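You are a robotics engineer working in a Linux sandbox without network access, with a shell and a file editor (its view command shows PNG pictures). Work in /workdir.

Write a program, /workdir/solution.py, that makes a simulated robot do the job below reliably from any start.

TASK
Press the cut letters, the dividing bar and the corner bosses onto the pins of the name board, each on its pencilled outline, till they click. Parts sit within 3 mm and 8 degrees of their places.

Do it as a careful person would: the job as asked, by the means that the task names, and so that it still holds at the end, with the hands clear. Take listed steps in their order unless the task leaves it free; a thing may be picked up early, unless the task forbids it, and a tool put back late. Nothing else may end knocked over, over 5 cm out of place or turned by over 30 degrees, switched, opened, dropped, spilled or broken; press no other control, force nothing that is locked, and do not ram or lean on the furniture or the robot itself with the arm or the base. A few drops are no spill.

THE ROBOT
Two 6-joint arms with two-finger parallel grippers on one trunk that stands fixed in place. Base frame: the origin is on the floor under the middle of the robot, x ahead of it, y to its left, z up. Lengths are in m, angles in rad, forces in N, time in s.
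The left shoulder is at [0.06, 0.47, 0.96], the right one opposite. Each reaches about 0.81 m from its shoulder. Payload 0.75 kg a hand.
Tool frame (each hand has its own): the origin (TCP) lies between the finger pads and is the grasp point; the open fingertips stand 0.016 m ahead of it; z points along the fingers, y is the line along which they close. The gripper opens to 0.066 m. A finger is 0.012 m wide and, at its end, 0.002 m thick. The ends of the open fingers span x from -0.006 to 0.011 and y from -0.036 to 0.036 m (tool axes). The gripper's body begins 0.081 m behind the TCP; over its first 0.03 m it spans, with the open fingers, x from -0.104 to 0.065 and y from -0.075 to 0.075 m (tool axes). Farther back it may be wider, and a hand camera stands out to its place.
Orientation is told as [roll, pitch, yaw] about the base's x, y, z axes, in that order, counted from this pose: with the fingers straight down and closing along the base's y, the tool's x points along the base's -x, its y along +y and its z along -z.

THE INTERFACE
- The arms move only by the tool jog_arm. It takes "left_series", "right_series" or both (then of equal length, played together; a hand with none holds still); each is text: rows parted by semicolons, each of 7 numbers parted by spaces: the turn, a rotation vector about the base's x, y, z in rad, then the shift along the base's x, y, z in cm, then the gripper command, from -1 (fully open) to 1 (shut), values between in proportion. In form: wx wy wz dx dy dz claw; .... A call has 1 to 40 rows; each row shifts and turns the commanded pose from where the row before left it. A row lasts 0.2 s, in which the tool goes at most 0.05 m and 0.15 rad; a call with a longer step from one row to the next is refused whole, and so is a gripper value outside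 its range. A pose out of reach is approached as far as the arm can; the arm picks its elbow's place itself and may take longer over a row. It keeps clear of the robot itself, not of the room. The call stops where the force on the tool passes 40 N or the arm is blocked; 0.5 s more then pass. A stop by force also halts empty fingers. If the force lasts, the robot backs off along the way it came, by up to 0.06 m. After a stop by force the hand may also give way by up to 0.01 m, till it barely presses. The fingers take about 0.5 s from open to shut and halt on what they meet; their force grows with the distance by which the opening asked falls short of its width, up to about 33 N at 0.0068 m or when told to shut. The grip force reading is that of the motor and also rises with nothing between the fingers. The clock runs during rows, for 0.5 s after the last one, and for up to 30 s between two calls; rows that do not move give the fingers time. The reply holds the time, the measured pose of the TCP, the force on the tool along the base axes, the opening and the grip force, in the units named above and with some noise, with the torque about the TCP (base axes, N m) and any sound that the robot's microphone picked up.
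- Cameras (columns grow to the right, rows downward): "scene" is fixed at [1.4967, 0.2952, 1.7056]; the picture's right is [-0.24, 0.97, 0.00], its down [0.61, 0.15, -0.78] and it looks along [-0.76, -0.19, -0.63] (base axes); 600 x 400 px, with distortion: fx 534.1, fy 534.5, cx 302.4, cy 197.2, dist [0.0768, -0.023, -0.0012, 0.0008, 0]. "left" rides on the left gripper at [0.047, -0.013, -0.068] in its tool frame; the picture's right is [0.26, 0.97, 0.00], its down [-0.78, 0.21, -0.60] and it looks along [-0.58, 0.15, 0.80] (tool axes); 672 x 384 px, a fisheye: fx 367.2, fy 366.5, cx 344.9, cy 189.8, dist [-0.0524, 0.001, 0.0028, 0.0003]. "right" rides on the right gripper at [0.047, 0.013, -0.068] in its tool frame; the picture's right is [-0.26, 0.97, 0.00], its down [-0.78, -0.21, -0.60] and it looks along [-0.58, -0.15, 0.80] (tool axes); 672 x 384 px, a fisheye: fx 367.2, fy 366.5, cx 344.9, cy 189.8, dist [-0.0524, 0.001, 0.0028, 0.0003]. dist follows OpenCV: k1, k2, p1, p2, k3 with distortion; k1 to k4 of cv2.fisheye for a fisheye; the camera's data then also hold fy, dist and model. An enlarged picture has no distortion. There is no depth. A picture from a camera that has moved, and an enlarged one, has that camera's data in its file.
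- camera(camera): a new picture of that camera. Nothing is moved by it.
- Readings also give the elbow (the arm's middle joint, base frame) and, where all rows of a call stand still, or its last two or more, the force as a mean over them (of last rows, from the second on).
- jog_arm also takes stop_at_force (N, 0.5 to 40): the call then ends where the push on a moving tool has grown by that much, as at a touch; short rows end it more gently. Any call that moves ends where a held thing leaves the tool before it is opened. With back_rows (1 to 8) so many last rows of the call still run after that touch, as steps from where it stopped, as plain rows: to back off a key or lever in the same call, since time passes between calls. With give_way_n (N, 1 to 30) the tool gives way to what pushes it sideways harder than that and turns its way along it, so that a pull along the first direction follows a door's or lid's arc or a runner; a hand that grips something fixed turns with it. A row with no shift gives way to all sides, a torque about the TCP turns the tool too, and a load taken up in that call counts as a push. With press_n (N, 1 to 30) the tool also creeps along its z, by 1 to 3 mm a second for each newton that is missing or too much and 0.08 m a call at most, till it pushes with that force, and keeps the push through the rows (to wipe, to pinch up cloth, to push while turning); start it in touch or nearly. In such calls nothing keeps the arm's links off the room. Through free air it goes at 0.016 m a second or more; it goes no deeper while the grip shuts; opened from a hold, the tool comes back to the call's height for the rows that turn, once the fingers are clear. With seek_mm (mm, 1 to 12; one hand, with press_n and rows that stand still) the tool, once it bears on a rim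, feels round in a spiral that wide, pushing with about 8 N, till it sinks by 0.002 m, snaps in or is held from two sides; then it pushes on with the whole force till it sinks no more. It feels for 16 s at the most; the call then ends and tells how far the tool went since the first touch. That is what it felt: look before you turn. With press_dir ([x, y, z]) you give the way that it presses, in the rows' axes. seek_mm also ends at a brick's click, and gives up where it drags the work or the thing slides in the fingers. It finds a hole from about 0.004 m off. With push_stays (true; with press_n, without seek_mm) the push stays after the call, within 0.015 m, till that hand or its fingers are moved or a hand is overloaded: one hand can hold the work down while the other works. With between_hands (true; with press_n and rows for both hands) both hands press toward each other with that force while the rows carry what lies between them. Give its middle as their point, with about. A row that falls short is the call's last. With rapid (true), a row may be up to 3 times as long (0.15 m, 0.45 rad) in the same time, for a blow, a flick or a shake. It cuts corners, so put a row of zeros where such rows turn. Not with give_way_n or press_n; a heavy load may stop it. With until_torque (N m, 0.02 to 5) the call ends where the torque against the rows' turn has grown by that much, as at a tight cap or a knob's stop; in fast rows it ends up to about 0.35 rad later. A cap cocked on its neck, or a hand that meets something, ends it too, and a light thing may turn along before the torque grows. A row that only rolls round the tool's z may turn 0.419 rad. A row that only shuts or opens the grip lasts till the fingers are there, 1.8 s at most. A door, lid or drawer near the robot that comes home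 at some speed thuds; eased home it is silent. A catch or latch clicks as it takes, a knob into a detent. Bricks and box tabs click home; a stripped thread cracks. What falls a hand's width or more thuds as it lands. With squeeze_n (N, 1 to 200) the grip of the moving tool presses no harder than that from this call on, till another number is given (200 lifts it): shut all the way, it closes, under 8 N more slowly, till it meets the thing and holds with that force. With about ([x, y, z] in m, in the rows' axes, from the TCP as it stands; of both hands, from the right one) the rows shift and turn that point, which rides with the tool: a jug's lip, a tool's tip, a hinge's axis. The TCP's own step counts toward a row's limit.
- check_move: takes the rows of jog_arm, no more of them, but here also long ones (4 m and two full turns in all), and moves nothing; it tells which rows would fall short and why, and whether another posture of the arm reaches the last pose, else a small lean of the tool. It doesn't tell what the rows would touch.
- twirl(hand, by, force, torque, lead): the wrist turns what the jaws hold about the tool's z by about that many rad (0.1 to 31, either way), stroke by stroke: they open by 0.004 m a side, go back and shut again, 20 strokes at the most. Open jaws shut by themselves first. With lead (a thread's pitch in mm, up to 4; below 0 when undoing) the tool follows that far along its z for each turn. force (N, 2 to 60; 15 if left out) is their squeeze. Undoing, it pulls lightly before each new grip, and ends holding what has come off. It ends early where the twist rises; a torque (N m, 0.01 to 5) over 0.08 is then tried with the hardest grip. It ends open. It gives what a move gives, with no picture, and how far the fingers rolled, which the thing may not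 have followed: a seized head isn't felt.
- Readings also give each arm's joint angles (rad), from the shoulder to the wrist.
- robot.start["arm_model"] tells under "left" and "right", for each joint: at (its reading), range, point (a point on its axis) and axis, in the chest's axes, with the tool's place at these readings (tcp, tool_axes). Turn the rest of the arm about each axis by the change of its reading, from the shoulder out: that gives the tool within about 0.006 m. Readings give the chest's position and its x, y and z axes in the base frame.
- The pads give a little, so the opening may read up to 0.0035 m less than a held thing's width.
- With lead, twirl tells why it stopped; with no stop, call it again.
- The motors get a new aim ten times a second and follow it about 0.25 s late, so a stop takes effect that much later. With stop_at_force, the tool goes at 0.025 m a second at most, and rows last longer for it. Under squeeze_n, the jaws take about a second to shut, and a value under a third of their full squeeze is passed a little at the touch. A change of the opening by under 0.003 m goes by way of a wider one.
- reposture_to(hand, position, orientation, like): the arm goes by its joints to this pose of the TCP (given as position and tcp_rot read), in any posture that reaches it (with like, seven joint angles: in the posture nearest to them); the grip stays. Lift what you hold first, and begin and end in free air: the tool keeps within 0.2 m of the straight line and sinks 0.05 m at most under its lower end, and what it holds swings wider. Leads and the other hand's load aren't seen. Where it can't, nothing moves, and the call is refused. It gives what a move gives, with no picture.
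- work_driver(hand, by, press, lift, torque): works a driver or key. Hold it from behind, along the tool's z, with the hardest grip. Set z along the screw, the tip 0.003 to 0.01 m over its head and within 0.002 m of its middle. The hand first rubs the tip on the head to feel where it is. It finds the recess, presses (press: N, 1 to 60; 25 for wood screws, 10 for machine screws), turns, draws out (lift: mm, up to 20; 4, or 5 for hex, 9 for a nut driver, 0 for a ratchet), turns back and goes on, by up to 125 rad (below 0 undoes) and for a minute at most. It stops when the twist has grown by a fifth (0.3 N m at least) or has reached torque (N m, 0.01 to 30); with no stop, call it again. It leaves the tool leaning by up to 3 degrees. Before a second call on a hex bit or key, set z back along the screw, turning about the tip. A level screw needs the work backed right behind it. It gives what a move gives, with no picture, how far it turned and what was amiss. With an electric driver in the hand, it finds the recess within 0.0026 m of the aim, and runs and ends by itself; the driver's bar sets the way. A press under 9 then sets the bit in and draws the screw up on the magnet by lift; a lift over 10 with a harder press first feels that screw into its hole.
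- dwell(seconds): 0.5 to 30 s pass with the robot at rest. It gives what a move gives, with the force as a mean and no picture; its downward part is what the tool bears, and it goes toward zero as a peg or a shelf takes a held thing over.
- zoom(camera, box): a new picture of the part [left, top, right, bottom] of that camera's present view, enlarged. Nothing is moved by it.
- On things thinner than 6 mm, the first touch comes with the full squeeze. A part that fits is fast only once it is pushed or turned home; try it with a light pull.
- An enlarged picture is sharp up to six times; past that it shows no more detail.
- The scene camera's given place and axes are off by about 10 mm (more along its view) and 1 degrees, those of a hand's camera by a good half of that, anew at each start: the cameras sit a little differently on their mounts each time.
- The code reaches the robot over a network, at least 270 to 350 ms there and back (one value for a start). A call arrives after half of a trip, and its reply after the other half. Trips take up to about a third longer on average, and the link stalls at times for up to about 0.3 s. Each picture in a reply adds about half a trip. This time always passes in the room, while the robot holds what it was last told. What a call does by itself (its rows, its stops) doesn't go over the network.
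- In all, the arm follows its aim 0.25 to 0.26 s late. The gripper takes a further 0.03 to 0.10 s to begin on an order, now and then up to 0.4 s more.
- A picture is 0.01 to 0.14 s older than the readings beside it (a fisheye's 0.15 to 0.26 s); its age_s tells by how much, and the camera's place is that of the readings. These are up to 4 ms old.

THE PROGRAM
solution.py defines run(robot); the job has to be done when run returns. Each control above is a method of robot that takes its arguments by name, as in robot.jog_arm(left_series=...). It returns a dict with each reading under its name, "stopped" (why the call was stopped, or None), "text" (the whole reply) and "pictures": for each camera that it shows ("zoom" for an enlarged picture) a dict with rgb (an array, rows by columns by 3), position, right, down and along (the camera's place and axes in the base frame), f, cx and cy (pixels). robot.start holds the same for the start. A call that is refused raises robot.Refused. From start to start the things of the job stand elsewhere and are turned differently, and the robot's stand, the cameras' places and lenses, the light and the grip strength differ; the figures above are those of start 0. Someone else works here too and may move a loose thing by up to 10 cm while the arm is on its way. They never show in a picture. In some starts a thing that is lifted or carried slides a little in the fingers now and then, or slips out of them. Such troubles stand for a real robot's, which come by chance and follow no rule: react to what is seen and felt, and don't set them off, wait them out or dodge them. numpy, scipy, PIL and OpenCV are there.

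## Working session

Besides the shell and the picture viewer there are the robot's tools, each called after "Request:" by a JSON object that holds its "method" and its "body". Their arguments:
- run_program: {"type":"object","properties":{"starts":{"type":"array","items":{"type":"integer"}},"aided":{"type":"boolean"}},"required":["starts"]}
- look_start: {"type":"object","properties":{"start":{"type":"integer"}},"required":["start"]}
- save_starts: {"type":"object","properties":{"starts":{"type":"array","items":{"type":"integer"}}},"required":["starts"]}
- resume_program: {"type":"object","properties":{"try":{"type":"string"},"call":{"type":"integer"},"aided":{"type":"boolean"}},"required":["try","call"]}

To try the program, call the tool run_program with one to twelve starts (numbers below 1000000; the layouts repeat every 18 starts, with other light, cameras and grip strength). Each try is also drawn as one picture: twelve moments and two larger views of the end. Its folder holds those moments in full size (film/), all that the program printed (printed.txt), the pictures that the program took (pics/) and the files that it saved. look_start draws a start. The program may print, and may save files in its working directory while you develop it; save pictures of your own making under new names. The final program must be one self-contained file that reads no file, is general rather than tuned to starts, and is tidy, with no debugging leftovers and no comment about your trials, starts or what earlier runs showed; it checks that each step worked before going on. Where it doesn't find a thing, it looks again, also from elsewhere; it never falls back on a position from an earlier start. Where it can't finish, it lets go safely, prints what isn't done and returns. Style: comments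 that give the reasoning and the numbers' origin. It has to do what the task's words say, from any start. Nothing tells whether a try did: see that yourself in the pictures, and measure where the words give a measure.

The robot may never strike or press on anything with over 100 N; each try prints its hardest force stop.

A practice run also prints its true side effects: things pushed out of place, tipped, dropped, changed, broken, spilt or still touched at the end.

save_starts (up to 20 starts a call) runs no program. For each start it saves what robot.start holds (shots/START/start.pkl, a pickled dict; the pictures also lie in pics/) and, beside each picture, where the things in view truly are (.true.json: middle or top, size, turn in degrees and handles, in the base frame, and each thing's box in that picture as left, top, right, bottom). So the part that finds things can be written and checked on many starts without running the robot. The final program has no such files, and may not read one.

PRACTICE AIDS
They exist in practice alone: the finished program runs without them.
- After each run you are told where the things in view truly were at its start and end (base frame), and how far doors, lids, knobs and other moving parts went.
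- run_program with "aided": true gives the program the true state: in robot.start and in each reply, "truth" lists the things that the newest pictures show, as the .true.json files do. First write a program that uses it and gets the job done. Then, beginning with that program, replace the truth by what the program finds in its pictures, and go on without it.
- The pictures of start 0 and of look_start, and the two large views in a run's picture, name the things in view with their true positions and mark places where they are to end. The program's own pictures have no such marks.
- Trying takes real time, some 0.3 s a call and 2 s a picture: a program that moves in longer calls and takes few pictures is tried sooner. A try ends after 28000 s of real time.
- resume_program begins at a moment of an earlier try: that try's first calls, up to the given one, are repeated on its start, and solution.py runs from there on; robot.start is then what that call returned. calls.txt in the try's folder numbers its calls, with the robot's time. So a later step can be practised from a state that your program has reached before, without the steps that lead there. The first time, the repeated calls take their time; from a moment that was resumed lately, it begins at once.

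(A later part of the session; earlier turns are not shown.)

Request:
{"method": "run_program", "body": {"starts": [21,28,24]}}

```text
start 21: the program ran to its end; ended at 3140 s after 2048 calls; force stops 0; side effects: none; picture: runs/016_start21/film.png
truly, at the start (base frame, m): name board middle [0.424, 0.184, 0.75], turned -93.0 degrees; cut letter middle [0.32, -0.117, 0.746], turned 8.0 degrees; cut letter middle [0.501, 0.459, 0.746], turned 80.0 degrees; cut letter middle [0.431, -0.129, 0.746], turned 20.0 degrees; cut letter middle [0.337, -0.269, 0.746], turned -108.0 degrees; cut letter middle [0.431, -0.032, 0.746], turned -159.0 degrees; cut letter middle [0.337, 0.417, 0.746], turned -26.0 degrees; cut letter middle [0.429, 0.541, 0.746], turned 3.0 degrees; cut letter middle [0.332, 0.544, 0.746], turned 45.0 degrees; dividing bar middle [0.402, -0.183, 0.746], turned 0.0 degrees; corner boss middle [0.319, -0.019, 0.748], turned 8.0 degrees; corner boss middle [0.532, -0.263, 0.748], turned -162.0 degrees; corner boss middle [0.402, 0.417, 0.748], turned 115.0 degrees; corner boss middle [0.497, 0.382, 0.748], turned -149.0 degrees; clip jaw middle [0.57, 0.537, 0.754], turned to -0.0 degrees (shut 0.0, open 40.0); set square middle [0.593, 0.376, 0.741], turned 102.0 degrees
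truly, at the end (base frame, m): name board middle [0.418, 0.192, 0.75], turned -93.0 degrees; cut letter middle [0.462, 0.271, 0.758], turned -94.0 degrees; cut letter middle [0.466, 0.207, 0.758], turned -93.0 degrees; cut letter middle [0.355, 0.086, 0.758], turned 87.0 degrees; cut letter middle [0.46, 0.104, 0.758], turned -93.0 degrees; cut letter middle [0.376, 0.295, 0.758], turned -93.0 degrees; cut letter middle [0.366, 0.236, 0.758], turned -93.0 degrees; cut letter middle [0.369, 0.156, 0.758], turned -93.0 degrees; cut letter middle [0.453, 0.155, 0.758], turned 87.0 degrees; dividing bar middle [0.337, -0.136, 0.746], turned -49.0 degrees; corner boss middle [0.319, -0.019, 0.748], turned 8.0 degrees; corner boss middle [0.536, -0.261, 0.748], turned -155.0 degrees; corner boss middle [0.506, 0.333, 0.761], turned 113.0 degrees; corner boss middle [0.49, 0.042, 0.761], turned 168.0 degrees
truly, parts that move: clip jaw turns from 0 (shut) to 40 (open) degrees: -0 at the start, -0 to -0 on the way, -0 at the end
Trying again: the bar did not go onto its pins.
Trying again: the bar did not go onto its pins.
Letting go where it is: the left arm is badly placed for the next move.
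Trying again: the bar did not go onto its pins.
Trying again: the bar did not go onto its pins.
Trying again: the bar did not go onto its pins.
Trying again: the bar did not go onto its pins.
Trying again: the fingers did not get down beside the boss.
Trying again: the right arm fell short.
Trying again: the right arm fell short.
Trying again: the right arm fell short.
Trying again: the right arm fell short.
Trying again: the right arm fell short.
Not pressed on: bar, boss, boss.
sim 3133 real 4070

start 28: the program ran to its end; ended at 2529 s after 1544 calls; force stops 0; side effects: none; picture: runs/016_start28/film.png
truly, at the start (base frame, m): name board middle [0.451, 0.17, 0.75], turned -93.0 degrees; cut letter middle [0.54, -0.31, 0.746], turned 149.0 degrees; cut letter middle [0.526, 0.56, 0.746], turned -177.0 degrees; cut letter middle [0.47, -0.13, 0.746], turned 79.0 degrees; cut letter middle [0.486, -0.055, 0.746], turned -83.0 degrees; cut letter middle [0.629, 0.035, 0.746], turned 115.0 degrees; cut letter middle [0.624, 0.328, 0.747], turned -142.0 degrees; cut letter middle [0.585, 0.404, 0.746], turned 2.0 degrees; cut letter middle [0.408, 0.426, 0.746], turned -11.0 degrees; dividing bar middle [0.47, -0.239, 0.746], turned -3.0 degrees; corner boss middle [0.569, -0.101, 0.748], turned 59.0 degrees; corner boss middle [0.394, -0.042, 0.748], turned 106.0 degrees; corner boss middle [0.385, 0.512, 0.748], turned -74.0 degrees; corner boss middle [0.458, 0.467, 0.748], turned -114.0 degrees; clip jaw middle [0.62, 0.487, 0.754], turned to -0.0 degrees (shut 0.0, open 40.0); set square middle [0.644, 0.326, 0.741], turned 102.0 degrees
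truly, at the end (base frame, m): name board middle [0.448, 0.168, 0.75], turned -93.0 degrees; cut letter middle [0.491, 0.247, 0.758], turned -92.0 degrees; cut letter middle [0.496, 0.183, 0.758], turned -93.0 degrees; cut letter middle [0.483, 0.132, 0.758], turned 87.0 degrees; cut letter middle [0.491, 0.08, 0.758], turned -93.0 degrees; cut letter middle [0.406, 0.271, 0.758], turned -93.0 degrees; cut letter middle [0.396, 0.211, 0.758], turned -93.0 degrees; cut letter middle [0.443, 0.415, 0.746], turned -7.0 degrees; cut letter middle [0.386, 0.062, 0.758], turned -92.0 degrees; dividing bar middle [0.444, 0.162, 0.763], turned 83.0 degrees; corner boss middle [0.361, 0.026, 0.761], turned 62.0 degrees; corner boss middle [0.521, 0.018, 0.761], turned 154.0 degrees; corner boss middle [0.535, 0.31, 0.761], turned -96.0 degrees; corner boss middle [0.376, 0.318, 0.761], turned -87.0 degrees
truly, parts that move: clip jaw turns from 0 (shut) to 40 (open) degrees: -0 at the start, -0 to -0 on the way, -0 at the end
Trying again: the left arm stopped: stopped in row 11 (left hand): the held thing left the tool; the commanded pose is now the measured one.
Trying again: the aa has left the fingers.
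Trying again: the left arm has no smooth way to carry the ya.
Trying again: the left arm has no smooth way to carry the ya.
Trying again: the left arm has no smooth way to carry the ya.
Trying again: the left arm has no smooth way to carry the ya.
Trying again: the left arm has no smooth way to carry the ya.
Trying again: the left arm has no smooth way to carry the ya.
Trying again: the left arm has no smooth way to carry the ni.
Trying again: the left arm has no smooth way to carry the ni.
Trying again: the left arm has no smooth way to carry the ni.
Trying again: the bar lies 7.7 mm beside its pins and -1.5 mm high, with no click.
Trying again: the fingers did not get down beside the bar.
Trying again: the fingers did not get down beside the bar.
Trying again: the bar lies 8.5 mm beside its pins and -1.9 mm high, with no click.
Trying again: the bar has left the fingers.
Trying again: the bar lies 10.5 mm beside its pins and 1.6 mm high, with no click.
Trying again: the fingers did not get down beside the boss.
Not pressed on: ya, bar.
sim 2529 real 2913

start 24: the program ran to its end; ended at 1521 s after 919 calls; force stops 0; side effects: none; picture: runs/016_start24/film.png
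truly, at the start (base frame, m): name board middle [0.513, 0.096, 0.75], turned -86.0 degrees; cut letter middle [0.45, -0.121, 0.746], turned -69.0 degrees; cut letter middle [0.693, 0.274, 0.748], turned -173.0 degrees; cut letter middle [0.64, -0.348, 0.746], turned 109.0 degrees; cut letter middle [0.652, -0.114, 0.746], turned -5.0 degrees; cut letter middle [0.422, -0.39, 0.746], turned 19.0 degrees; cut letter middle [0.42, 0.396, 0.746], turned 174.0 degrees; cut letter middle [0.508, 0.331, 0.746], turned 87.0 degrees; cut letter middle [0.537, 0.511, 0.746], turned -62.0 degrees; dividing bar middle [0.515, -0.285, 0.746], turned 0.0 degrees; corner boss middle [0.536, -0.115, 0.748], turned 11.0 degrees; corner boss middle [0.652, -0.187, 0.748], turned -89.0 degrees; corner boss middle [0.691, 0.374, 0.748], turned -154.0 degrees; corner boss middle [0.608, 0.369, 0.748], turned -89.0 degrees
truly, at the end (base frame, m): name board middle [0.484, 0.103, 0.75], turned -86.0 degrees; cut letter middle [0.518, 0.186, 0.758], turned -86.0 degrees; cut letter middle [0.53, 0.123, 0.758], turned -86.0 degrees; cut letter middle [0.523, 0.07, 0.758], turned -88.0 degrees; cut letter middle [0.536, 0.02, 0.758], turned -86.0 degrees; cut letter middle [0.43, 0.2, 0.758], turned -86.0 degrees; cut letter middle [0.427, 0.14, 0.758], turned -86.0 degrees; cut letter middle [0.553, 0.368, 0.746], turned 81.0 degrees; cut letter middle [0.434, -0.01, 0.758], turned -88.0 degrees; dividing bar middle [0.484, 0.103, 0.759], turned -86.0 degrees; corner boss middle [0.536, -0.115, 0.748], turned 11.0 degrees; corner boss middle [0.652, -0.187, 0.748], turned -89.0 degrees; corner boss middle [0.691, 0.374, 0.748], turned -154.0 degrees; corner boss middle [0.608,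 0.369, 0.748], turned -89.0 degrees
truly, parts that move: clip jaw turns from 0 (shut) to 40 (open) degrees: -0 at the start, -0 to -0 on the way, -0 at the end
Trying again: the left arm has no smooth way to carry the ya.
Trying again: the left camera shows no ya where it was.
Trying again: the left arm has no smooth way to carry the ya.
Trying again: the left arm has no smooth way to carry the ya.
Trying again: the left arm has no smooth way to carry the ya.
Trying again: the fingers did not get down beside the ya.
Trying again: the left arm stopped: stopped in row 7 (left hand): the held thing left the tool; the commanded pose is now the measured one.
Trying again: the bar lies 0.3 mm beside its pins and 0.9 mm high, with no click.
Trying again: the fingers did not get down beside the bar.
Trying again: the fingers did not get down beside the bar.
Giving up: the left arm fell short.
Not pressed on: ya, bar, boss, boss, boss, boss.
sim 1521 real 2033
```

```bash
cd /workdir/runs; grep -E "=====|!!|HEARD|FINAL|threaded|slid|state|opening" 016_start24/trace.txt | cut -c1-190 | head -130
```

```text
   53    state [  2.11  -4.98   3.6  -34.71  24.49  31.15  -2.87  -2.99   2.2   -9.    -0.27  -5.4   -0.45  -2.1   -0.     0.71  -0.47  -1.16] [ 0.51  0.1   0.75 -1.49]
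  103    state [  2.93 -11.35   4.02   0.92  17.79 -14.57  -9.1    6.49   5.77   1.08  -0.68  -1.97   4.65  -0.22   0.01  -0.4    1.28  -1.47] [ 0.51  0.1   0.76 -1.5 ]
  110  carry_out ===== right ni cost 7.0 place None from [ 415.68 -388.69  743.28] to [ 46.31 -76.17   0.  ] lean 30 real 218
  158     opening 52.6 of 53.5 held-grip [-0.1   0.2   0.24 -1.2   0.38 -2.78]
  179  carry_out ===== left ni cost 0.7 place 4 from [438.07  43.48 755.16] to [-101.   -47.5    0. ] lean 24 real 307
  204     opening 52.6 of 53.6 held-grip [ 0.03 -0.1   0.13  0.27 -0.54  0.68]
  240     threaded True
  243     HEARD snap STOP None
  245     slid [0. 0. 0.]
  249     FINAL [ 0.36  0.07 -0.34  0.02  0.08 -0.15]
  249  carry_out ===== left o cost 0.1 place 7 from [532.04 512.43 741.73] to [109.3 -57.4   0. ] lean 30 real 443
  268     opening 31.0 of 32.9 held-grip [ 0.23  0.21  0.36 -0.75  0.45 -0.67]
  318     threaded True
  321     HEARD snap STOP None
  323     slid [0. 0. 0.]
  328     FINAL [-1.7  -0.24 -0.49  0.09 -0.53 -1.18]
  328  carry_out ===== right o cost 6.2 place None from [ 632.99 -347.95  741.97] to [ 15.45 -76.18   0.  ] lean 30 real 609
  354     opening 31.7 of 33.2 held-grip [-0.21 -0.31  0.19  1.06 -0.14  0.65]
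  375  carry_out ===== left o cost 0.1 place 2 from [433.53  73.35 752.94] to [34.5 36.6  0. ] lean 30 real 684
  406     opening 32.2 of 33.2 held-grip [-0.26  0.09  0.04 -0.45 -1.06 -0.03]
  470     threaded True
  473     HEARD snap STOP None
  478     slid [-22.51   0.93   0.  ]
  482     FINAL [-1.18 -0.17 -0.82  0.11 -0.34 -0.97]
  482  carry_out ===== left la cost 1.5 place 5 from [414.76 397.84 742.27] to [-41.1 -54.9   0. ] lean 17 real 880
  501     opening 33.8 of 35.5 held-grip [-0.    0.07 -0.05 -0.78 -0.33  0.18]
  551     threaded True
  554     HEARD snap STOP None
  556     slid [-22.51   0.93   0.  ]
  560     FINAL [-0.66  0.6  -0.41 -0.21 -0.29 -0.48]
  560  carry_out ===== left aa cost 1.3 place 0 from [ 443.14 -120.14  741.7 ] to [-81.4  39.1   0. ] lean 39 real 1007
  577     opening 32.5 of 33.7 held-grip [-0.25  0.47 -0.23 -1.79 -2.12 -1.54]
  618     threaded True
  619     HEARD snap STOP None
  621     slid [-22.51   0.93   0.  ]
  626     FINAL [-0.09 -0.    0.05  0.09 -0.05 -0.15]
  626  carry_out ===== left ya cost 5.8 place None from [502.83 332.57 741.58] to [-281.86  -42.32  -12.  ] lean 30 real 1094
  644     opening 42.0 of 43.4 held-grip [ 0.16 -0.05  0.1   0.23  1.46 -0.54]
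  644    !! carry_to the left arm has no smooth way to carry the ya
  644   !! carry_out the left arm has no smooth way to carry the ya
  668  carry_out ===== left ya cost 5.8 place None from [503.85 333.62 740.58] to [-281.48  -41.89  -12.  ] lean 30 real 1164
  695    !! take the left camera shows no ya where it was
  695   !! carry_out the left camera shows no ya where it was
  705  carry_out ===== left ya cost 5.8 place None from [547.25 373.5  740.77] to [-281.48  -41.89  -12.  ] lean 30 real 1220
  749     opening 41.6 of 43.4 held-grip [ 0.03 -0.17  0.08 -0.09 -0.43  2.1 ]
  749    !! carry_to the left arm has no smooth way to carry the ya
  749   !! carry_out the left arm has no smooth way to carry the ya
  772  carry_out ===== left ya cost 5.8 place None from [546.99 372.21 740.78] to [-281.11  -41.47  -12.  ] lean 30 real 1300
  816     opening 41.8 of 43.4 held-grip [ 0.07  0.04 -0.54 -0.03 -0.31 -0.36]
  816    !! carry_to the left arm has no smooth way to carry the ya
  816   !! carry_out the left arm has no smooth way to carry the ya
  841  carry_out ===== left ya cost 5.8 place None from [548.4  370.39 740.8 ] to [-280.8   -41.13  -12.  ] lean 30 real 1380
  884     opening 41.8 of 43.4 held-grip [-0.19 -0.03 -0.24  0.88 -1.87  1.27]
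  884    !! carry_to the left arm has no smooth way to carry the ya
  884   !! carry_out the left arm has no smooth way to carry the ya
  909  carry_out ===== left ya cost 5.8 place None from [547.03 369.49 740.66] to [-280.57  -40.9   -12.  ] lean 30 real 1467
  951    !! take the fingers did not get down beside the ya
  951   !! carry_out the fingers did not get down beside the ya
  960  carry_out ===== left na cost 6.7 place None from [686.8  274.92 740.93] to [-276.77    4.21  -12.  ] lean 30 real 1533
 1006     opening 51.5 of 52.4 held-grip [-0.03  0.2  -0.17  0.01 -0.64  0.25]
 1026  carry_out ===== left na cost 1.4 place 1 from [465.35 374.48 741.38] to [-17.3  47.    0. ] lean 30 real 1590
 1040     opening 50.6 of 52.3 held-grip [ 0.1  -0.06  0.2   0.02  0.91  1.67]
 1043      HEARD None STOP stopped in row 7 (left hand): the held thing left the tool; the commanded pose is now the measured one
 1043    !! carry_to the left arm stopped: stopped in row 7 (left hand): the held thing left the tool; the commanded pose is now the measured one
 1043   !! carry_out the left arm stopped: stopped in row 7 (left hand): the held thing left the tool; the commanded pose is now the measured one
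 1052  carry_out ===== left na cost 1.4 place 1 from [456.52 371.9  740.63] to [-17.3  47.    0. ] lean 30 real 1644
 1093     opening 50.9 of 52.3 held-grip [ 0.31  0.2   0.07 -1.    1.64  0.76]
 1132     threaded True
 1135     HEARD snap STOP None
 1137     slid [-22.51   0.93   0.  ]
 1141     FINAL [-0.34 -0.19 -0.12 -0.03 -0.06 -0.13]
 1141  carry_out ===== right da cost 7.7 place None from [ 645.33 -114.38  740.55] to [212.73 -79.86 -12.  ] lean 30 real 1721
 1176     opening 39.4 of 40.4 held-grip [ 0.23  0.33 -0.31  0.6   0.45  2.15]
 1196  carry_out ===== left da cost 1.9 place 3 from [ 420.27 -121.22  741.24] to [85.9 47.   0. ] lean 39 real 1758
 1222     opening 40.5 of 41.7 held-grip [ 0.25 -0.22  0.25  0.38  1.63  1.84]
 1267     threaded True
 1270     HEARD snap STOP None
 1272     slid [-22.51   0.93   0.  ]
 1276     FINAL [-0.17 -0.4  -0.    0.04 -0.07 -0.01]
 1276  carry_out ===== right bar cost 5.7 place None from [ 508.06 -284.79  741.35] to [226.43 -95.3  -12.  ] lean 24 real 1823
 1304     opening 10.9 of 12.0 held-grip [ 0.19  0.4   0.28 -0.94  0.56  0.32]
 1324  carry_out ===== left bar cost 0.6 place 8 from [ 404.9  -134.01  741.34] to [0. 0. 0.] lean 35 real 1851
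 1349     opening 10.8 of 12.0 held-grip [-0.39 -0.32  0.1   0.76 -1.28  1.2 ]
 1397     threaded True
 1418     FINAL [ 0.75  0.01  0.05 -0.07  0.19  0.89]
 1418   !! carry_out the bar lies 0.3 mm beside its pins and 0.9 mm high, with no click
 1427  carry_out ===== left bar cost 19.9 place 8 from [470.45 103.94 747.32] to [0. 0. 0.] lean 10 real 1959
 1464    !! take the fingers did not get down beside the bar
 1464   !! carry_out the fingers did not get down beside the bar
 1474  carry_out ===== left bar cost 43.1 place 8 from [468.17 103.9  743.75] to [0. 0. 0.] lean 30 real 2010
 1511    !! take the fingers did not get down beside the bar
 1511   !! carry_out the fingers did not get down beside the bar
 1515    !! release the left arm fell short
 1515   !! make_safe the left arm fell short
```

```bash
cd /workdir && ls && wc -l src/*
```

```text
dev
pics
runs
shots
solution.py
src
start0
v
   114 src/10_frames.py
   301 src/20_shapes.py
   191 src/20_shapes.py.in
   191 src/30_vision.py
    72 src/33_map.py
   221 src/35_finding.py
   196 src/40_arm.py
    93 src/50_survey.py
    79 src/60_grips.py
   181 src/70_planning.py
   337 src/80_hand.py
   225 src/90_job.py
  2201 total
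```

```bash
cd /workdir && cat src/10_frames.py src/40_arm.py
```

```text
import itertools

import cv2
import numpy as np
from scipy import ndimage
from scipy.spatial.transform import Rotation

MM = 1e-3
DEG = np.pi / 180
UP = np.array([0.0, 0.0, 1.0])


# ---------------------------------------------------------------------------------------------
# Frames. A pose is a 4 x 4 matrix; a small change of one is [turn (3), shift (3)] in its own axes.
# ---------------------------------------------------------------------------------------------

def frame(rotation=np.eye(3), position=(0, 0, 0)):
    rotation, position = np.asarray(rotation), np.asarray(position)
    pose = np.zeros(np.broadcast_shapes(rotation.shape[:-2], position.shape[:-1]) + (4, 4))
    pose[..., :3, :3], pose[..., :3, 3], pose[..., 3, 3] = rotation, position, 1
    return pose


def about(axis, angle):
    """Rotation about axis 0, 1 or 2; the angle may be an array."""
    i, j = (axis + 1) % 3, (axis + 2) % 3
    rotation = np.zeros(np.shape(angle) + (3, 3))
    rotation[..., axis, axis] = 1
    rotation[..., i, i] = rotation[..., j, j] = np.cos(angle)
    rotation[..., j, i], rotation[..., i, j] = np.sin(angle), -np.sin(angle)
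    return rotation


def level(x, y, z=0.0, yaw=0.0):
    return frame(about(2, yaw), (x, y, z))


def shifted(pose, shift):
    """The pose moved along the axes of the frame that it is given in."""
    return frame(pose[..., :3, :3], pose[..., :3, 3] + shift)


def inverse(pose):
    back = np.swapaxes(pose[..., :3, :3], -1, -2)
    return frame(back, -(back @ pose[..., :3, 3:])[..., 0])


def carry(pose, points):
    return np.asarray(points) @ pose[:3, :3].T + pose[:3, 3]


def carry_all(poses, points):
    """The same points under each of many poses."""
    return points @ np.swapaxes(poses[..., :3, :3], -1, -2) + poses[..., None, :3, 3]


def turn_of(rotation):
    return Rotation.from_matrix(rotation).as_rotvec()


def turned(vector):
    return Rotation.from_rotvec(vector).as_matrix()


def yaw_of(pose):
    return np.arctan2(pose[..., 1, 0], pose[..., 0, 0])


def tilt_of(pose):
    return np.arccos(np.clip(pose[2, 2], -1, 1))


def nudge(change):
    return frame(turned(change[:3]), change[3:])


def change_between(a, b):
    step = inverse(a) @ b
    return np.r_[turn_of(step[:3, :3]), step[:3, 3]]


def adjoint(pose):
    """Carries a small change of the child frame over into the parent's axes."""
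    rotation = pose[:3, :3]
    return np.block([[rotation, np.zeros((3, 3))],
                     [np.cross(pose[:3, 3], rotation.T).T, rotation]])


def spread(turn, shift):
    """Covariance of a pose from its standard deviations (one number or three of each)."""
    return np.diag(np.r_[np.broadcast_to(turn, 3), np.broadcast_to(shift, 3)] ** 2.0)


def fuse(*estimates):
    """The weighted mean of several (pose, covariance)."""
    first = estimates[0][0]
    weights = [np.linalg.inv(cov) for _, cov in estimates]
    cov = np.linalg.inv(sum(weights))
    pull = sum(w @ change_between(first, pose) for w, (pose, _) in zip(weights, estimates))
    return first @ nudge(cov @ pull), cov


def unit(vectors):
    return vectors / (np.linalg.norm(vectors, axis=-1, keepdims=True) + 1e-12)


def ramp(value, low, high):
    return np.clip((value - low) / (high - low), 0, 1)


def wrap(angle):
    return (angle + np.pi) % (2 * np.pi) - np.pi


# ---------------------------------------------------------------------------------------------
# The arms. Lengths and ranges are those of robot.start["arm_model"]. The six joints are waist,
# shoulder, elbow, forearm roll, wrist pitch and wrist roll.
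# ---------------------------------------------------------------------------------------------

SENSE = {'left': -1.0, 'right': 1.0}
SHOULDER = {'left': np.array([0.06, 0.47, 0.96]), 'right': np.array([0.06, -0.47, 0.96])}
UPPER_ARM, UPPER_BEND = np.hypot(0.3, 0.05955), np.arctan2(0.05955, 0.3)
FOREARM, HAND = 0.3, 0.1997
LOWEST = np.array([-3.05, -1.81, 0.4, -3.05, -1.83, -3.05])     # the elbow stays short of straight
HIGHEST = np.array([3.05, 1.22, 3.1, 3.05, 2.19, 3.05])
FULL_OPENING = 66 * MM

# Corners of the hand in the tool frame: fingertips, body, and the bracket that stands out behind.
HAND_CORNERS = np.array([(x, side * y, z) for side in (-1, 1) for x, y, z in (
    (-6, 36, 16), (8, 36, 16), (65, 75, -81), (-35, 75, -81), (-104, 40, -102))]) * MM


def forward(name, joints):
    """The tool's pose at these joint angles."""
    waist, shoulder, elbow, roll, pitch, twist = np.moveaxis(joints, -1, 0)
    sense = SENSE[name]
    plane = about(2, sense * waist)
    forearm = plane @ about(1, shoulder + elbow)
    tool = forearm @ about(2, sense * roll) @ about(1, pitch) @ about(2, sense * twist)
    return frame(tool, SHOULDER[name] + (plane @ about(1, shoulder + UPPER_BEND))[..., 2]
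                 * UPPER_ARM + forearm[..., 2] * FOREARM + tool[..., 2] * HAND)


def backward(name, pose):
    """Joint angles for a pose of the tool. Out of reach, the elbow comes out below its range."""
    sense = SENSE[name]
    x, y, z = np.moveaxis(pose[..., :3, 3] - pose[..., :3, 2] * HAND - SHOULDER[name], -1, 0)
    bend = np.arccos(np.clip((x * x + y * y + z * z - UPPER_ARM ** 2 - FOREARM ** 2)
                             / (2 * UPPER_ARM * FOREARM), -1, 1))
    upper = np.arctan2(np.hypot(x, y), z) - np.arctan2(FOREARM * np.sin(bend),
                                                       UPPER_ARM + FOREARM * np.cos(bend))
    bearing = np.arctan2(y, x)
    wrist = about(1, -upper - bend) @ about(2, -bearing) @ pose[..., :3, :3]
    return np.stack([sense * bearing, upper - UPPER_BEND, bend + UPPER_BEND,
                     sense * np.arctan2(wrist[..., 1, 2], wrist[..., 0, 2]),
                     np.arccos(np.clip(wrist[..., 2, 2], -1, 1)),
                     sense * np.arctan2(wrist[..., 2, 1], -wrist[..., 2, 0])], -1)


def leaning(heading, lean):
    """Fingers down and leaning towards the heading, with the camera on the upper side.

    The camera is mounted 35 degrees off the fingers, so at that lean it looks straight down.
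    """
    return about(2, heading) @ about(1, np.pi - np.asarray(lean)) @ about(2, np.pi)


def swing(name, start, end):
    """Poses from one to the other, round the waist; the hand turns about the upright only, so a
    part stays level. It never turns through pointing straight out, where the wrist roll ends."""
    x, y, z = (np.array([pose[:3, 3] - pose[:3, 2] * HAND for pose in (start, end)]) - SHOULDER[name]).T
    bearings = np.arctan2(y, x)
    sideways = (np.array([yaw_of(pose @ frame(about(2, np.pi / 2))) - np.pi / 2 for pose in (start, end)])
                - bearings) % (2 * np.pi)
    turn = np.diff(sideways + bearings)[0]
    rest = turn_of(start[:3, :3].T @ about(2, -turn) @ end[:3, :3])
    count = int(max(np.linalg.norm(end[:3, 3] - start[:3, 3]) / 0.02, abs(turn) / 0.08)) + 2
    share = np.linspace(0, 1, count)
    bearing, radius, height = (np.interp(share, (0, 1), values) for values in (bearings, np.hypot(x, y), z))
    rotation = about(2, share * turn) @ start[:3, :3] @ turned(np.outer(share, rest))
    wrist = SHOULDER[name] + np.c_[radius * np.cos(bearing), radius * np.sin(bearing), height]
    return frame(rotation, wrist + rotation[:, :, 2] * HAND)


class Trouble(Exception):
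    """A step didn't work out; the text says what was seen or felt."""


class Arm:
    """One arm, moved by its joints so that each joint's friction can be made up for.

    A joint stays put until the command leads it by enough. SLACK is half the width of that dead
    band; `sag`, its middle, is learnt from where the joints come to rest.
    """
    SLACK = np.array([2, 20, 5, 3, 4, 3]) * 1e-3
    CLOSE = np.array([1.2, 2, 3, 6, 5, 8]) * 1e-3       # each moves the tool by about 1 mm or less
    STIFFNESS = np.array([80, 230, 200, 12, 60, 5.0])   # N m / rad, from each joint's give under load
    PARKED = np.array([-0.3, -0.55, 2.0, 0, 1.6, 0])    # folded up beside the shoulder

    def __init__(self, robot, name):
        self.robot, self.name = robot, name
        self.claw, self.clicks = -1.0, 0
        self.read(robot.start)
        self.command, self.aim = self.told, self.joints
        self.sag = np.array([0, 0.024, 0, 0, 0, 0])
        self.mount = inverse(self.told) @ camera_pose(robot.start['pictures'][name])

    def read(self, reply):
        self.reply = reply
        self.listen(reply)
        self.opening = reply[self.name + '_grip_width']
        self.force = np.array(reply[self.name + '_force'])
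        self.joints = np.delete(reply[self.name + '_joint angles'], 2)
        roll, pitch, yaw = reply[self.name + '_tcp_rot']
        self.refine(frame(about(2, yaw) @ about(1, pitch) @ about(0, roll) @ about(1, np.pi),
                          reply[self.name + '_position']))

    def listen(self, reply):
        self.clicks += any(word in str(reply.get('heard')) for word in ('snap', 'click'))

    def refine(self, told):
        """The joint angles come in steps of 0.1 degree, the tool's pose to 1 mrad and 0.1 mm."""
        pose, noise = forward(self.name, self.joints), np.repeat([1e-3, 0.1 * MM], 3)
        slope = np.array([change_between(pose, near) / 1e-5 / noise
                          for near in forward(self.name, self.joints + 1e-5 * np.eye(6))])
        self.told = told
        self.joints = self.joints + np.linalg.solve(slope @ slope.T + np.eye(6) / 1.5e-3 ** 2,
                                                    slope @ (change_between(pose, told) / noise))

    def play(self, aims, **options):
        """Send the arm through these commanded joint angles, a row or more for each."""
        rows, command, before = [], self.command, self.aim
        for aim in np.clip(aims, LOWEST, HIGHEST):
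            step = change_between(command, forward(self.name, aim))
            pieces = int(max(np.linalg.norm(step[:3]) / 0.14, np.linalg.norm(step[3:]) / 0.045)) + 1
            for piece in range(1, pieces + 1):
                joints = before + (aim - before) * piece / pieces
                pose = forward(self.name, joints)
                numbers = np.r_[turn_of(pose[:3, :3] @ command[:3, :3].T),
                                (pose[:3, 3] - command[:3, 3]) * 100, self.claw]
                rows.append((' '.join(f'{n:.6f}' for n in numbers), pose, joints))
                command = pose
            before = aim
        for first in range(0, len(rows), 40):
            batch = rows[first:first + 40]
            series = {self.name + '_series': '; '.join(row[0] for row in batch)}
            self.read(self.robot.jog_arm(**series, **options))
            _, self.command, self.aim = batch[-1]
            if self.reply['stopped']:
                self.command, self.aim = self.told, self.joints     # as the robot does on a stop
                raise Trouble(f"the {self.name} arm stopped: {self.reply['stopped']}")
            if any('out of reach' in key for key in self.reply):
                self.take_up_again()
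                raise Trouble(f'the {self.name} arm fell short')

    def take_up_again(self):
        """A command that fell short ends at an unknown pose, so set a known one."""
        roll_pitch_yaw = self.reply[self.name + '_tcp_rot']
        self.command, self.aim = shifted(self.told, 5 * MM * UP), self.joints
        self.read(self.robot.reposture_to(hand=self.name, position=list(self.command[:3, 3]),
                                          orientation=list(roll_pitch_yaw)))

    def follow(self, path, **options):
        """Go through these joint angles, each joint led by its slack in the way that it turns."""
        start, path = self.joints, np.array(path)
        way = np.diff(np.vstack([start, path]), axis=0)
        turning = np.abs(path - start).max(0) > 0.5 * self.CLOSE
        lead = np.sign(way) * self.SLACK - self.sag
        aims = np.where(turning, np.vstack([start + lead[0], path + lead]), self.aim)
        self.play(np.vstack([aims, aims[-1:]]), **options)

        lag = (self.joints - self.aim) - (self.sag - np.sign(way[-1]) * self.SLACK)
        self.sag = self.sag + 0.8 * lag * turning

    def glide(self, joints, pace=15 * MM, **options):
        """Go straight to nearby joint angles; `pace` is the length of a row."""
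        step = change_between(forward(self.name, self.joints), forward(self.name, joints))
        count = int(max(np.linalg.norm(step[3:]), np.linalg.norm(step[:3]) * HAND) / pace) + 1
        self.follow(np.linspace(self.joints, joints, count + 1)[1:], **options)

    def settle(self, joints, tries=4):
        """Glide there again and again, till the joints read right."""
        for _ in range(tries):
            off = np.abs(joints - self.joints) > self.CLOSE
            if not off.any():
                return
            self.glide(np.where(off, joints, self.joints))

    def route(self, joints):
        count = int((np.abs(joints - self.joints) / [0.07, 0.07, 0.09, 0.14, 0.14, 0.14]).max()) + 2
        return np.linspace(self.joints, joints, count)

    def travel(self, joints, floor):
        """Go there by the joints, with the shoulder raised wherever the hand is under the floor."""
        path = self.route(joints)
        for _ in range(3):
            corners = carry_all(forward(self.name, path), HAND_CORNERS)
            radius = np.linalg.norm((corners - SHOULDER[self.name])[..., :2], axis=-1)
            path[:, 1] -= (np.maximum(floor - corners[..., 2], 0) / (radius + 0.05)).max(1)
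        self.follow(np.vstack([path[:1], path, path[-1:], joints]))

    def set_opening(self, opening):
        """The fingers go to this opening with the next move."""
        self.claw = float(np.clip(1 - 2 * opening / FULL_OPENING, -1, 1))

    def open_to(self, opening):
        self.set_opening(opening)
        self.play([self.aim])
```

```bash
cd /workdir && cat src/80_hand.py
```

```text
# ---------------------------------------------------------------------------------------------
# What one hand does: look, take, carry, lay down and press on.
# ---------------------------------------------------------------------------------------------

LOOK_HEIGHT = 40 * MM       # over a part; it is then in view between the open fingers
CARRY_HEIGHT = 46 * MM      # over the table: 17 mm above a seated boss, and a short way to fall
ENGAGED = 6.5 * MM          # a part that has sunk to this height has its pins 3 mm deep in its holes
MOST_PRESS = 22             # N; letters click at about 4 N and bosses at about 10 N


def misfit(shape, goal, pose):
    """How far a part's worst hole is beside its pin, and how high its holes are over the board."""
    holes = carry(inverse(goal) @ pose, shape.holes) - shape.holes
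    return np.linalg.norm(holes[:, :2], axis=1).max(), holes[:, 2]


class Hand:
    """An arm with its camera. `held` is the pose of the part in its fingers, in the tool frame."""

    def __init__(self, arm, bench):
        self.arm, self.bench, self.survey = arm, bench, bench.survey
        self.part = self.held = None

    def tool(self):
        return self.survey.tool(self.arm)

    def joints_for(self, pose):
        return self.survey.joints_for(self.arm, pose)

    # ---- Looking

    def look(self, wide=False):
        """An enlarged picture: 64 degrees across, or 100 to take in the bar."""
        reply = enlarge(self.arm.robot, self.arm.name, (0, -0.05), 1.2 if wide else 0.62)
        picture = Picture(reply['pictures']['zoom'])
        self.arm.listen(reply)
        self.arm.refine(picture.told @ inverse(self.arm.mount))
        self.cover_fingers(picture)
        return picture

    def cover_fingers(self, picture):
        picture.blind[:] = 0
        for side in (-1, 1):
            corners = finger_corners(self.arm.opening - MM, side, 70 * MM)
            picture.cover(carry(inverse(self.survey.mount(self.arm)), corners))

    def see_fingers(self, picture):
        """Where the fingers are in the picture tells how the camera is mounted."""
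        def view(state):
            return inverse(self.survey.mount(self.arm, state))

        def model(pose):
            return finger_edges(self.arm.opening, inverse(pose)[:3, 3])

        guess, prior = self.survey.expect(view, spread(0.1 * DEG, 0.15 * MM))
        picture.blind[:] = 0
        result = fit(picture, model, guess, prior)
        if result.share < 0.7:
            result = max((search(picture, model, guess, prior, 9 * MM, 3 * MM, start=guess @ level(0, 0, z))
                          for z in (-6 * MM, 0, 6 * MM)), key=lambda one: one.found)
        if result.share > 0.5:
            self.survey.learn(view, prior, result)
        self.cover_fingers(picture)
        return result.share > 0.5

    def see_board(self, picture, in_front=()):
        """The board's pose by this picture. A right fit finds over half of the edges, a wrong one a quarter."""
        def view(state):
            return inverse(self.survey.camera(self.arm, state)) @ self.survey.board(state)

        model = board_model(list(self.bench.seated.values()), in_front)
        guess, prior = self.survey.expect(view, spread(0.12 * DEG, 0.4 * MM))
        result = fit(picture, model, guess, prior, (3, 2, 1, 0.5, 0.25))
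        if result.share < 0.6:
            prior = prior + spread([0.2 * DEG, 0.2 * DEG, 2 * DEG], [10 * MM, 10 * MM, MM])
            wider = search(picture, model, guess, prior, 32 * MM, 7 * MM, (-4 * DEG, 0, 4 * DEG))
            if wider.found > 1.2 * result.found and wider.share > 0.42:
                self.survey.loosen_board(10 * MM, 2 * DEG)
                result = wider
            guess, prior = self.survey.expect(view, spread(0.12 * DEG, 0.4 * MM))
            result = fit(picture, model, guess, prior, (1, 0.5, 0.25), result.pose)
        if result.share < 0.42 or result.found < 40:
            raise Trouble(f'the {self.arm.name} camera shows no board where it was')
        self.survey.learn(view, prior, result)
        return self.survey.camera(self.arm) @ result.pose

    def see_lying(self, picture, shape, pose):
        """Where a part lies that should be near this pose. Its depth also calibrates the arm."""
        table = self.survey.table()

        def view(state):
            return inverse(self.survey.camera(self.arm, state)) @ shifted(pose, (self.survey.table(state) - table) * UP)

        guess, prior = self.survey.expect(view, spread(0.12 * DEG, 0.4 * MM))
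        prior = prior + lying_spread(shape, pose[2, 3] > table + 6 * MM, 5 * DEG)
        result = search(picture, shape.model, guess, prior, 18 * MM, 6 * MM, (0, -6 * DEG, 6 * DEG),
                        (2, 1, 0.6) if shape is BOSS else (1.5, 1, 0.5, 0.25))
        if result.share < 0.45:
            raise Trouble(f'the {self.arm.name} camera shows no {shape.name} where it was')
        if shape is not BOSS:
            self.survey.learn(view, prior, result)
            return self.survey.camera(self.arm) @ result.pose
        # A boss's size tells little of its depth, so follow the line of sight down to where it stands.
        camera = self.survey.camera(self.arm)
        ray = carry(camera @ result.pose, 10 * MM * UP) - camera[:3, 3]
        middle = camera[:3, 3] + ray * (pose[2, 3] + 10 * MM - camera[2, 3]) / ray[2]
        return level(*middle[:2], pose[2, 3], yaw_of(pose))

    def see_held(self, picture):
        """Measure anew how the part sits in the fingers; it may have slid in them."""
        shape, mount = self.part.shape, self.survey.mount(self.arm)
        guess = inverse(mount) @ self.held
        prior = spread(0.2 * DEG if shape is BOSS else 1.5 * DEG, 2 * MM)
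        result = fit(picture, shape.model, guess, prior, (2, 1, 0.5, 0.5, 0.25))
        if result.share < 0.5:
            prior = spread(0.2 * DEG if shape is BOSS else 8 * DEG, 5 * MM)
            result = max(result, search(picture, shape.model, guess, prior, 8 * MM, 4 * MM),
                         key=lambda one: one.found)
        if result.share < 0.35:
            raise Trouble(f'the {self.arm.name} camera shows no {shape.name} in the fingers')
        self.held = mount @ result.pose
        return result.pose

    def measure(self, home):
        """Where the held part has to go. One picture shows it and the board, so the arm's errors drop out."""
        picture = self.look(self.part.shape is BAR)
        seen = self.see_held(picture)
        goal = self.see_board(picture, [Part(self.part.shape, seen)]) @ home
        self.held = self.survey.mount(self.arm) @ seen
        return goal

    # ---- Moving

    def travel(self, joints):
        """Move the empty hand, well above all that lies under its way."""
        corners = carry_all(self.survey.tool(self.arm, joints=self.arm.route(joints)), HAND_CORNERS)
        tallest = lookup(widened(self.bench.clutter, 20 * MM), corners).max()
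        self.arm.travel(joints, self.survey.table() + max(tallest, 35 * MM) + 35 * MM)

    def park(self):
        if np.abs(self.arm.joints - Arm.PARKED).max() > 0.1:
            self.travel(Arm.PARKED)

    def rise(self, height):
        self.arm.glide(self.joints_for(shifted(self.tool(), height * UP)))

    def settle_at(self, pose, tries):
        joints = self.joints_for(pose)
        if joints[2] < LOWEST[2] or abs(joints[5] - self.arm.joints[5]) > 1:
            raise Trouble(f'the {self.arm.name} arm is badly placed for the next move')
        self.arm.settle(joints, tries)
        return pose[:3, 3] - self.tool()[:3, 3]

    def view_board(self, sideways, lean, opening, depth):
        """Look down on the board, at a point this far in from its edges on the arm's side."""
        board, shoulder = self.survey.board(), SHOULDER[self.arm.name]
        spot = np.clip(carry(inverse(board), shoulder)[:2], depth - BOARD_HALF, BOARD_HALF - depth)
        way = (carry(board, np.r_[spot, 0]) - shoulder) * (1, 1, 0)
        rotation = leaning(np.arctan2(way[1], way[0]) - SENSE[self.arm.name] * sideways, lean)
        for share in np.arange(1, 0.5, -0.02):
            joints = self.joints_for(frame(rotation, (*(shoulder + share * way)[:2], board[2, 3] + 80 * MM)))
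            if joints[2] > 0.7:
                break
        self.arm.set_opening(opening)
        self.travel(joints)
        return self.look()

    def calibrate(self):
        """Views with the wrist turned different ways tell the joints' offsets apart."""
        good = 0
        for view in ((0.5, 30 * DEG, 40 * MM, 80 * MM), (-0.7, 38 * DEG, 20 * MM, 50 * MM),
                     (1.5, 20 * DEG, 56 * MM, 50 * MM), (-0.4, 38 * DEG, 30 * MM, 95 * MM),
                     (0.9, 38 * DEG, 50 * MM, 30 * MM), (-1.3, 25 * DEG, 40 * MM, 30 * MM)):
            picture = self.view_board(*view)
            try:
                if self.see_fingers(picture):
                    self.see_board(picture)
                    good += 1
            except Trouble as trouble:
                print(f'Looking from elsewhere: {trouble}.')
            if good == 3:
                return
        raise Trouble(f'the {self.arm.name} arm could not be calibrated')

    # ---- Taking and carrying

    def take(self, leg):
        """Find the part again from close by, and shut the fingers on it."""
        shape, arm = leg.part.shape, self.arm
        arm.set_opening(FULL_OPENING)
        self.travel(self.joints_for(shifted(leg.start @ leg.grip, LOOK_HEIGHT * UP)))
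        leg.start = self.see_lying(self.look(shape is BAR), shape, leg.start)
        leg.part.pose = leg.start
        arm.set_opening(leg.width + ROOM_TO_TAKE)
        self.settle_at(shifted(leg.start @ leg.grip, 17 * MM * UP), 3)
        if np.linalg.norm(self.settle_at(leg.start @ leg.grip, 4)) > 3.5 * MM:
            raise Trouble(f'the fingers did not get down beside the {shape.name}')
        arm.open_to(0)
        self.part, self.held = leg.part, inverse(self.tool()) @ leg.start
        if not -3.5 * MM < arm.opening - leg.width < 1.5 * MM:      # the pads give a little
            self.release()
            raise Trouble(f'the fingers did not shut to the width of the {shape.name}')

    def check_hold(self):
        if self.arm.opening < 4 * MM:
            raise Trouble(f'the {self.part.shape.name} has left the fingers')

    def carry_to(self, goal, height):
        """Bring the part to this height over the goal, no higher on the way than is needed."""
        start, end = self.tool(), goal @ inverse(self.held)
        lift = self.survey.table() + CARRY_HEIGHT - np.array([(start @ self.held)[2, 3], goal[2, 3]])
        path = swing(self.arm.name, shifted(start, lift[0] * UP), shifted(end, lift[1] * UP))
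        points = carry_all(path, np.vstack([carry(self.held, self.part.shape.corners[::5]), BODY_POINTS]))
        below = lookup(widened(self.bench.heights(self.part), 8 * MM), points) + self.survey.table()
        joints = self.joints_for(shifted(path, max((below + 15 * MM - points[..., 2]).max(), 0) * UP))
        if np.abs(np.diff(np.vstack([self.arm.joints, joints]), axis=0)).max() > 0.8:
            raise Trouble(f'the {self.arm.name} arm has no smooth way to carry the {self.part.shape.name}')
        self.arm.glide(joints[0], 10 * MM)
        self.check_hold()
        self.arm.follow(joints[1:])
        self.check_hold()
        self.settle_at(shifted(end, height * UP), 1)

    def lay_down(self, goal):
        """Set the part down till it bears on what is below, and let go."""
        self.settle_at(shifted(goal, 8 * MM * UP) @ inverse(self.held), 3)
        short = self.settle_at(shifted(goal, -MM * UP) @ inverse(self.held), 2)[2]
        if short < -7 * MM:
            raise Trouble(f'the {self.part.shape.name} met something above its spot')
        self.part.pose = shifted(self.tool() @ self.held, (goal - self.tool() @ self.held)[2, 3] * UP)
        self.release()

    def release(self):
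        """Open just enough to clear the part, not its neighbours, and draw back upwards."""
        self.part = self.held = None
        self.arm.open_to(self.arm.opening + ROOM_TO_LEAVE + MM)
        self.rise(LOOK_HEIGHT)

    # ---- Pressing on

    def slopes(self):
        """How the held part turns and shifts, in its own axes, with each joint."""
        now = self.tool() @ self.held
        near = self.survey.tool(self.arm, joints=self.arm.joints + 1e-5 * np.eye(6)) @ self.held
        return np.column_stack([change_between(now, pose) / 1e-5 for pose in near])

    def creep(self, goal, drop):
        """One small step towards the spot over the goal, and downwards by `drop`.

        Steps over 1.2 mm would shake the joints. The shoulder only ever goes down: turned round,
        it would stick for 20 mm of command and let the other joints pull the part aside.
        """
        lever, slopes = self.part.shape.lever, self.slopes()
        wanted = np.r_[-change_between(goal, self.tool() @ self.held)[:5], -drop]
        weights = 1 / np.r_[np.full(2, min(DEG, 0.8 * MM / lever)), 0.2 * MM / lever, np.array([0.2, 0.2, 0.3]) * MM]
        for shoulder in (1, 0):
            weighted = slopes * weights[:, None] * [1, shoulder, 1, 1, 1, 1]
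            step = np.linalg.solve(weighted.T @ weighted + np.eye(6) / 0.01 ** 2, weighted.T @ (wanted * weights))
            if step[1] >= 0:
                break
        size = np.linalg.norm((slopes @ step).reshape(2, 3), axis=1) / (0.006, 1.2 * MM)
        self.arm.play([self.arm.aim + step / max(*size, 1)])
        self.check_hold()

    def line_up(self, home):
        """Bring the holes over the pins, 2 mm above their tips."""
        shape = self.part.shape
        goal = self.measure(home)
        self.settle_at(shifted(goal, 22 * MM * UP) @ inverse(self.held), 3)
        self.settle_at(shifted(goal, 16 * MM * UP) @ inverse(self.held), 1)
        for _ in range(3):
            for _ in range(14):
                beside, heights = misfit(shape, goal, self.tool() @ self.held)
                if beside < 0.4 * MM and heights.min() < PIN_HEIGHT + 2.5 * MM:
                    break
                self.creep(goal, np.clip(heights.min() - PIN_HEIGHT - 2 * MM, 0, 0.9 * MM))
            goal = self.measure(home)
            if misfit(shape, goal, self.tool() @ self.held)[0] < 0.8 * MM:
                break
        return goal

    def thread_on(self, home):
        """Lower the part onto its pins; tell whether they are in its holes.

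        A hole finds its pin from 0.7 mm off. Where the part rests on the tips instead, it is
        measured again and then led round in a ring under a light touch.
        """
        shape, goal = self.part.shape, self.line_up(home)
        free = np.mean([self.arm.force[2], 2.5])        # friction reads as 2 to 3 N on the way down
        for x, y in [(0, 0), (0, 0), *ellipse(0.9 * MM, 0.9 * MM, 6)]:
            aim, bearing = goal @ level(x, y), 0
            for _ in range(20):
                beside, heights = misfit(shape, aim, self.tool() @ self.held)
                touching = self.arm.force[2] > free + 3
                bearing += touching
                if heights.min() < 2.5 * MM or bearing > (2 if beside < 0.3 * MM else 7):
                    break
                at_tips = heights.min() > PIN_HEIGHT - MM and beside > 0.45 * MM
                self.creep(aim, 0 if touching else 0.3 * MM if at_tips else 0.9 * MM)
            if (x, y) == (0, 0) or heights.max() < ENGAGED + MM:
                self.survey.loosen_board(0.5 * MM, 0.2 * DEG)
                goal = self.measure(home)
                beside, heights = misfit(shape, goal, self.tool() @ self.held)
                if heights.max() < ENGAGED and beside < 1.5 * MM:
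                    return True
                if heights.min() < ENGAGED and beside > 2.5 * MM:       # down beside the pins
                    return False
        return False

    def press(self):
        """Push straight down, harder and harder, till it clicks; tell whether it did.

        The joints act as springs, so each is given the extra angle that its share of the force needs.
        """
        arm = self.arm
        clicks, aim, per_newton = arm.clicks, arm.aim, -self.slopes()[5] / Arm.STIFFNESS
        for force in range(2, MOST_PRESS + 1, 2):
            arm.play([aim + force * per_newton])
            if arm.clicks > clicks or arm.force[2] > MOST_PRESS:
                break
        for share in (0.6, 0.3):
            arm.play([aim + share * force * per_newton])
        self.survey.loosen_board(MM, 0.5 * DEG)

    def inspect(self, shape, home):
        """Look at a part that has been let go on the board: its pose, and its place's."""
        self.arm.open_to(FULL_OPENING)
        picture = self.look(shape is BAR)
        camera = self.survey.camera(self.arm)
        result = fit(picture, shape.model, inverse(camera) @ self.survey.board() @ home,
                     spread(0.1 * DEG if shape is BOSS else 2 * DEG, 3 * MM), (3, 2, 1, 0.5, 0.25))
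        goal = self.see_board(picture, [Part(shape, result.pose)]) @ home
        if result.share < 0.35:
            raise Trouble(f'the {self.arm.name} camera shows no {shape.name} on its outline')
        return self.survey.camera(self.arm) @ result.pose, goal
```

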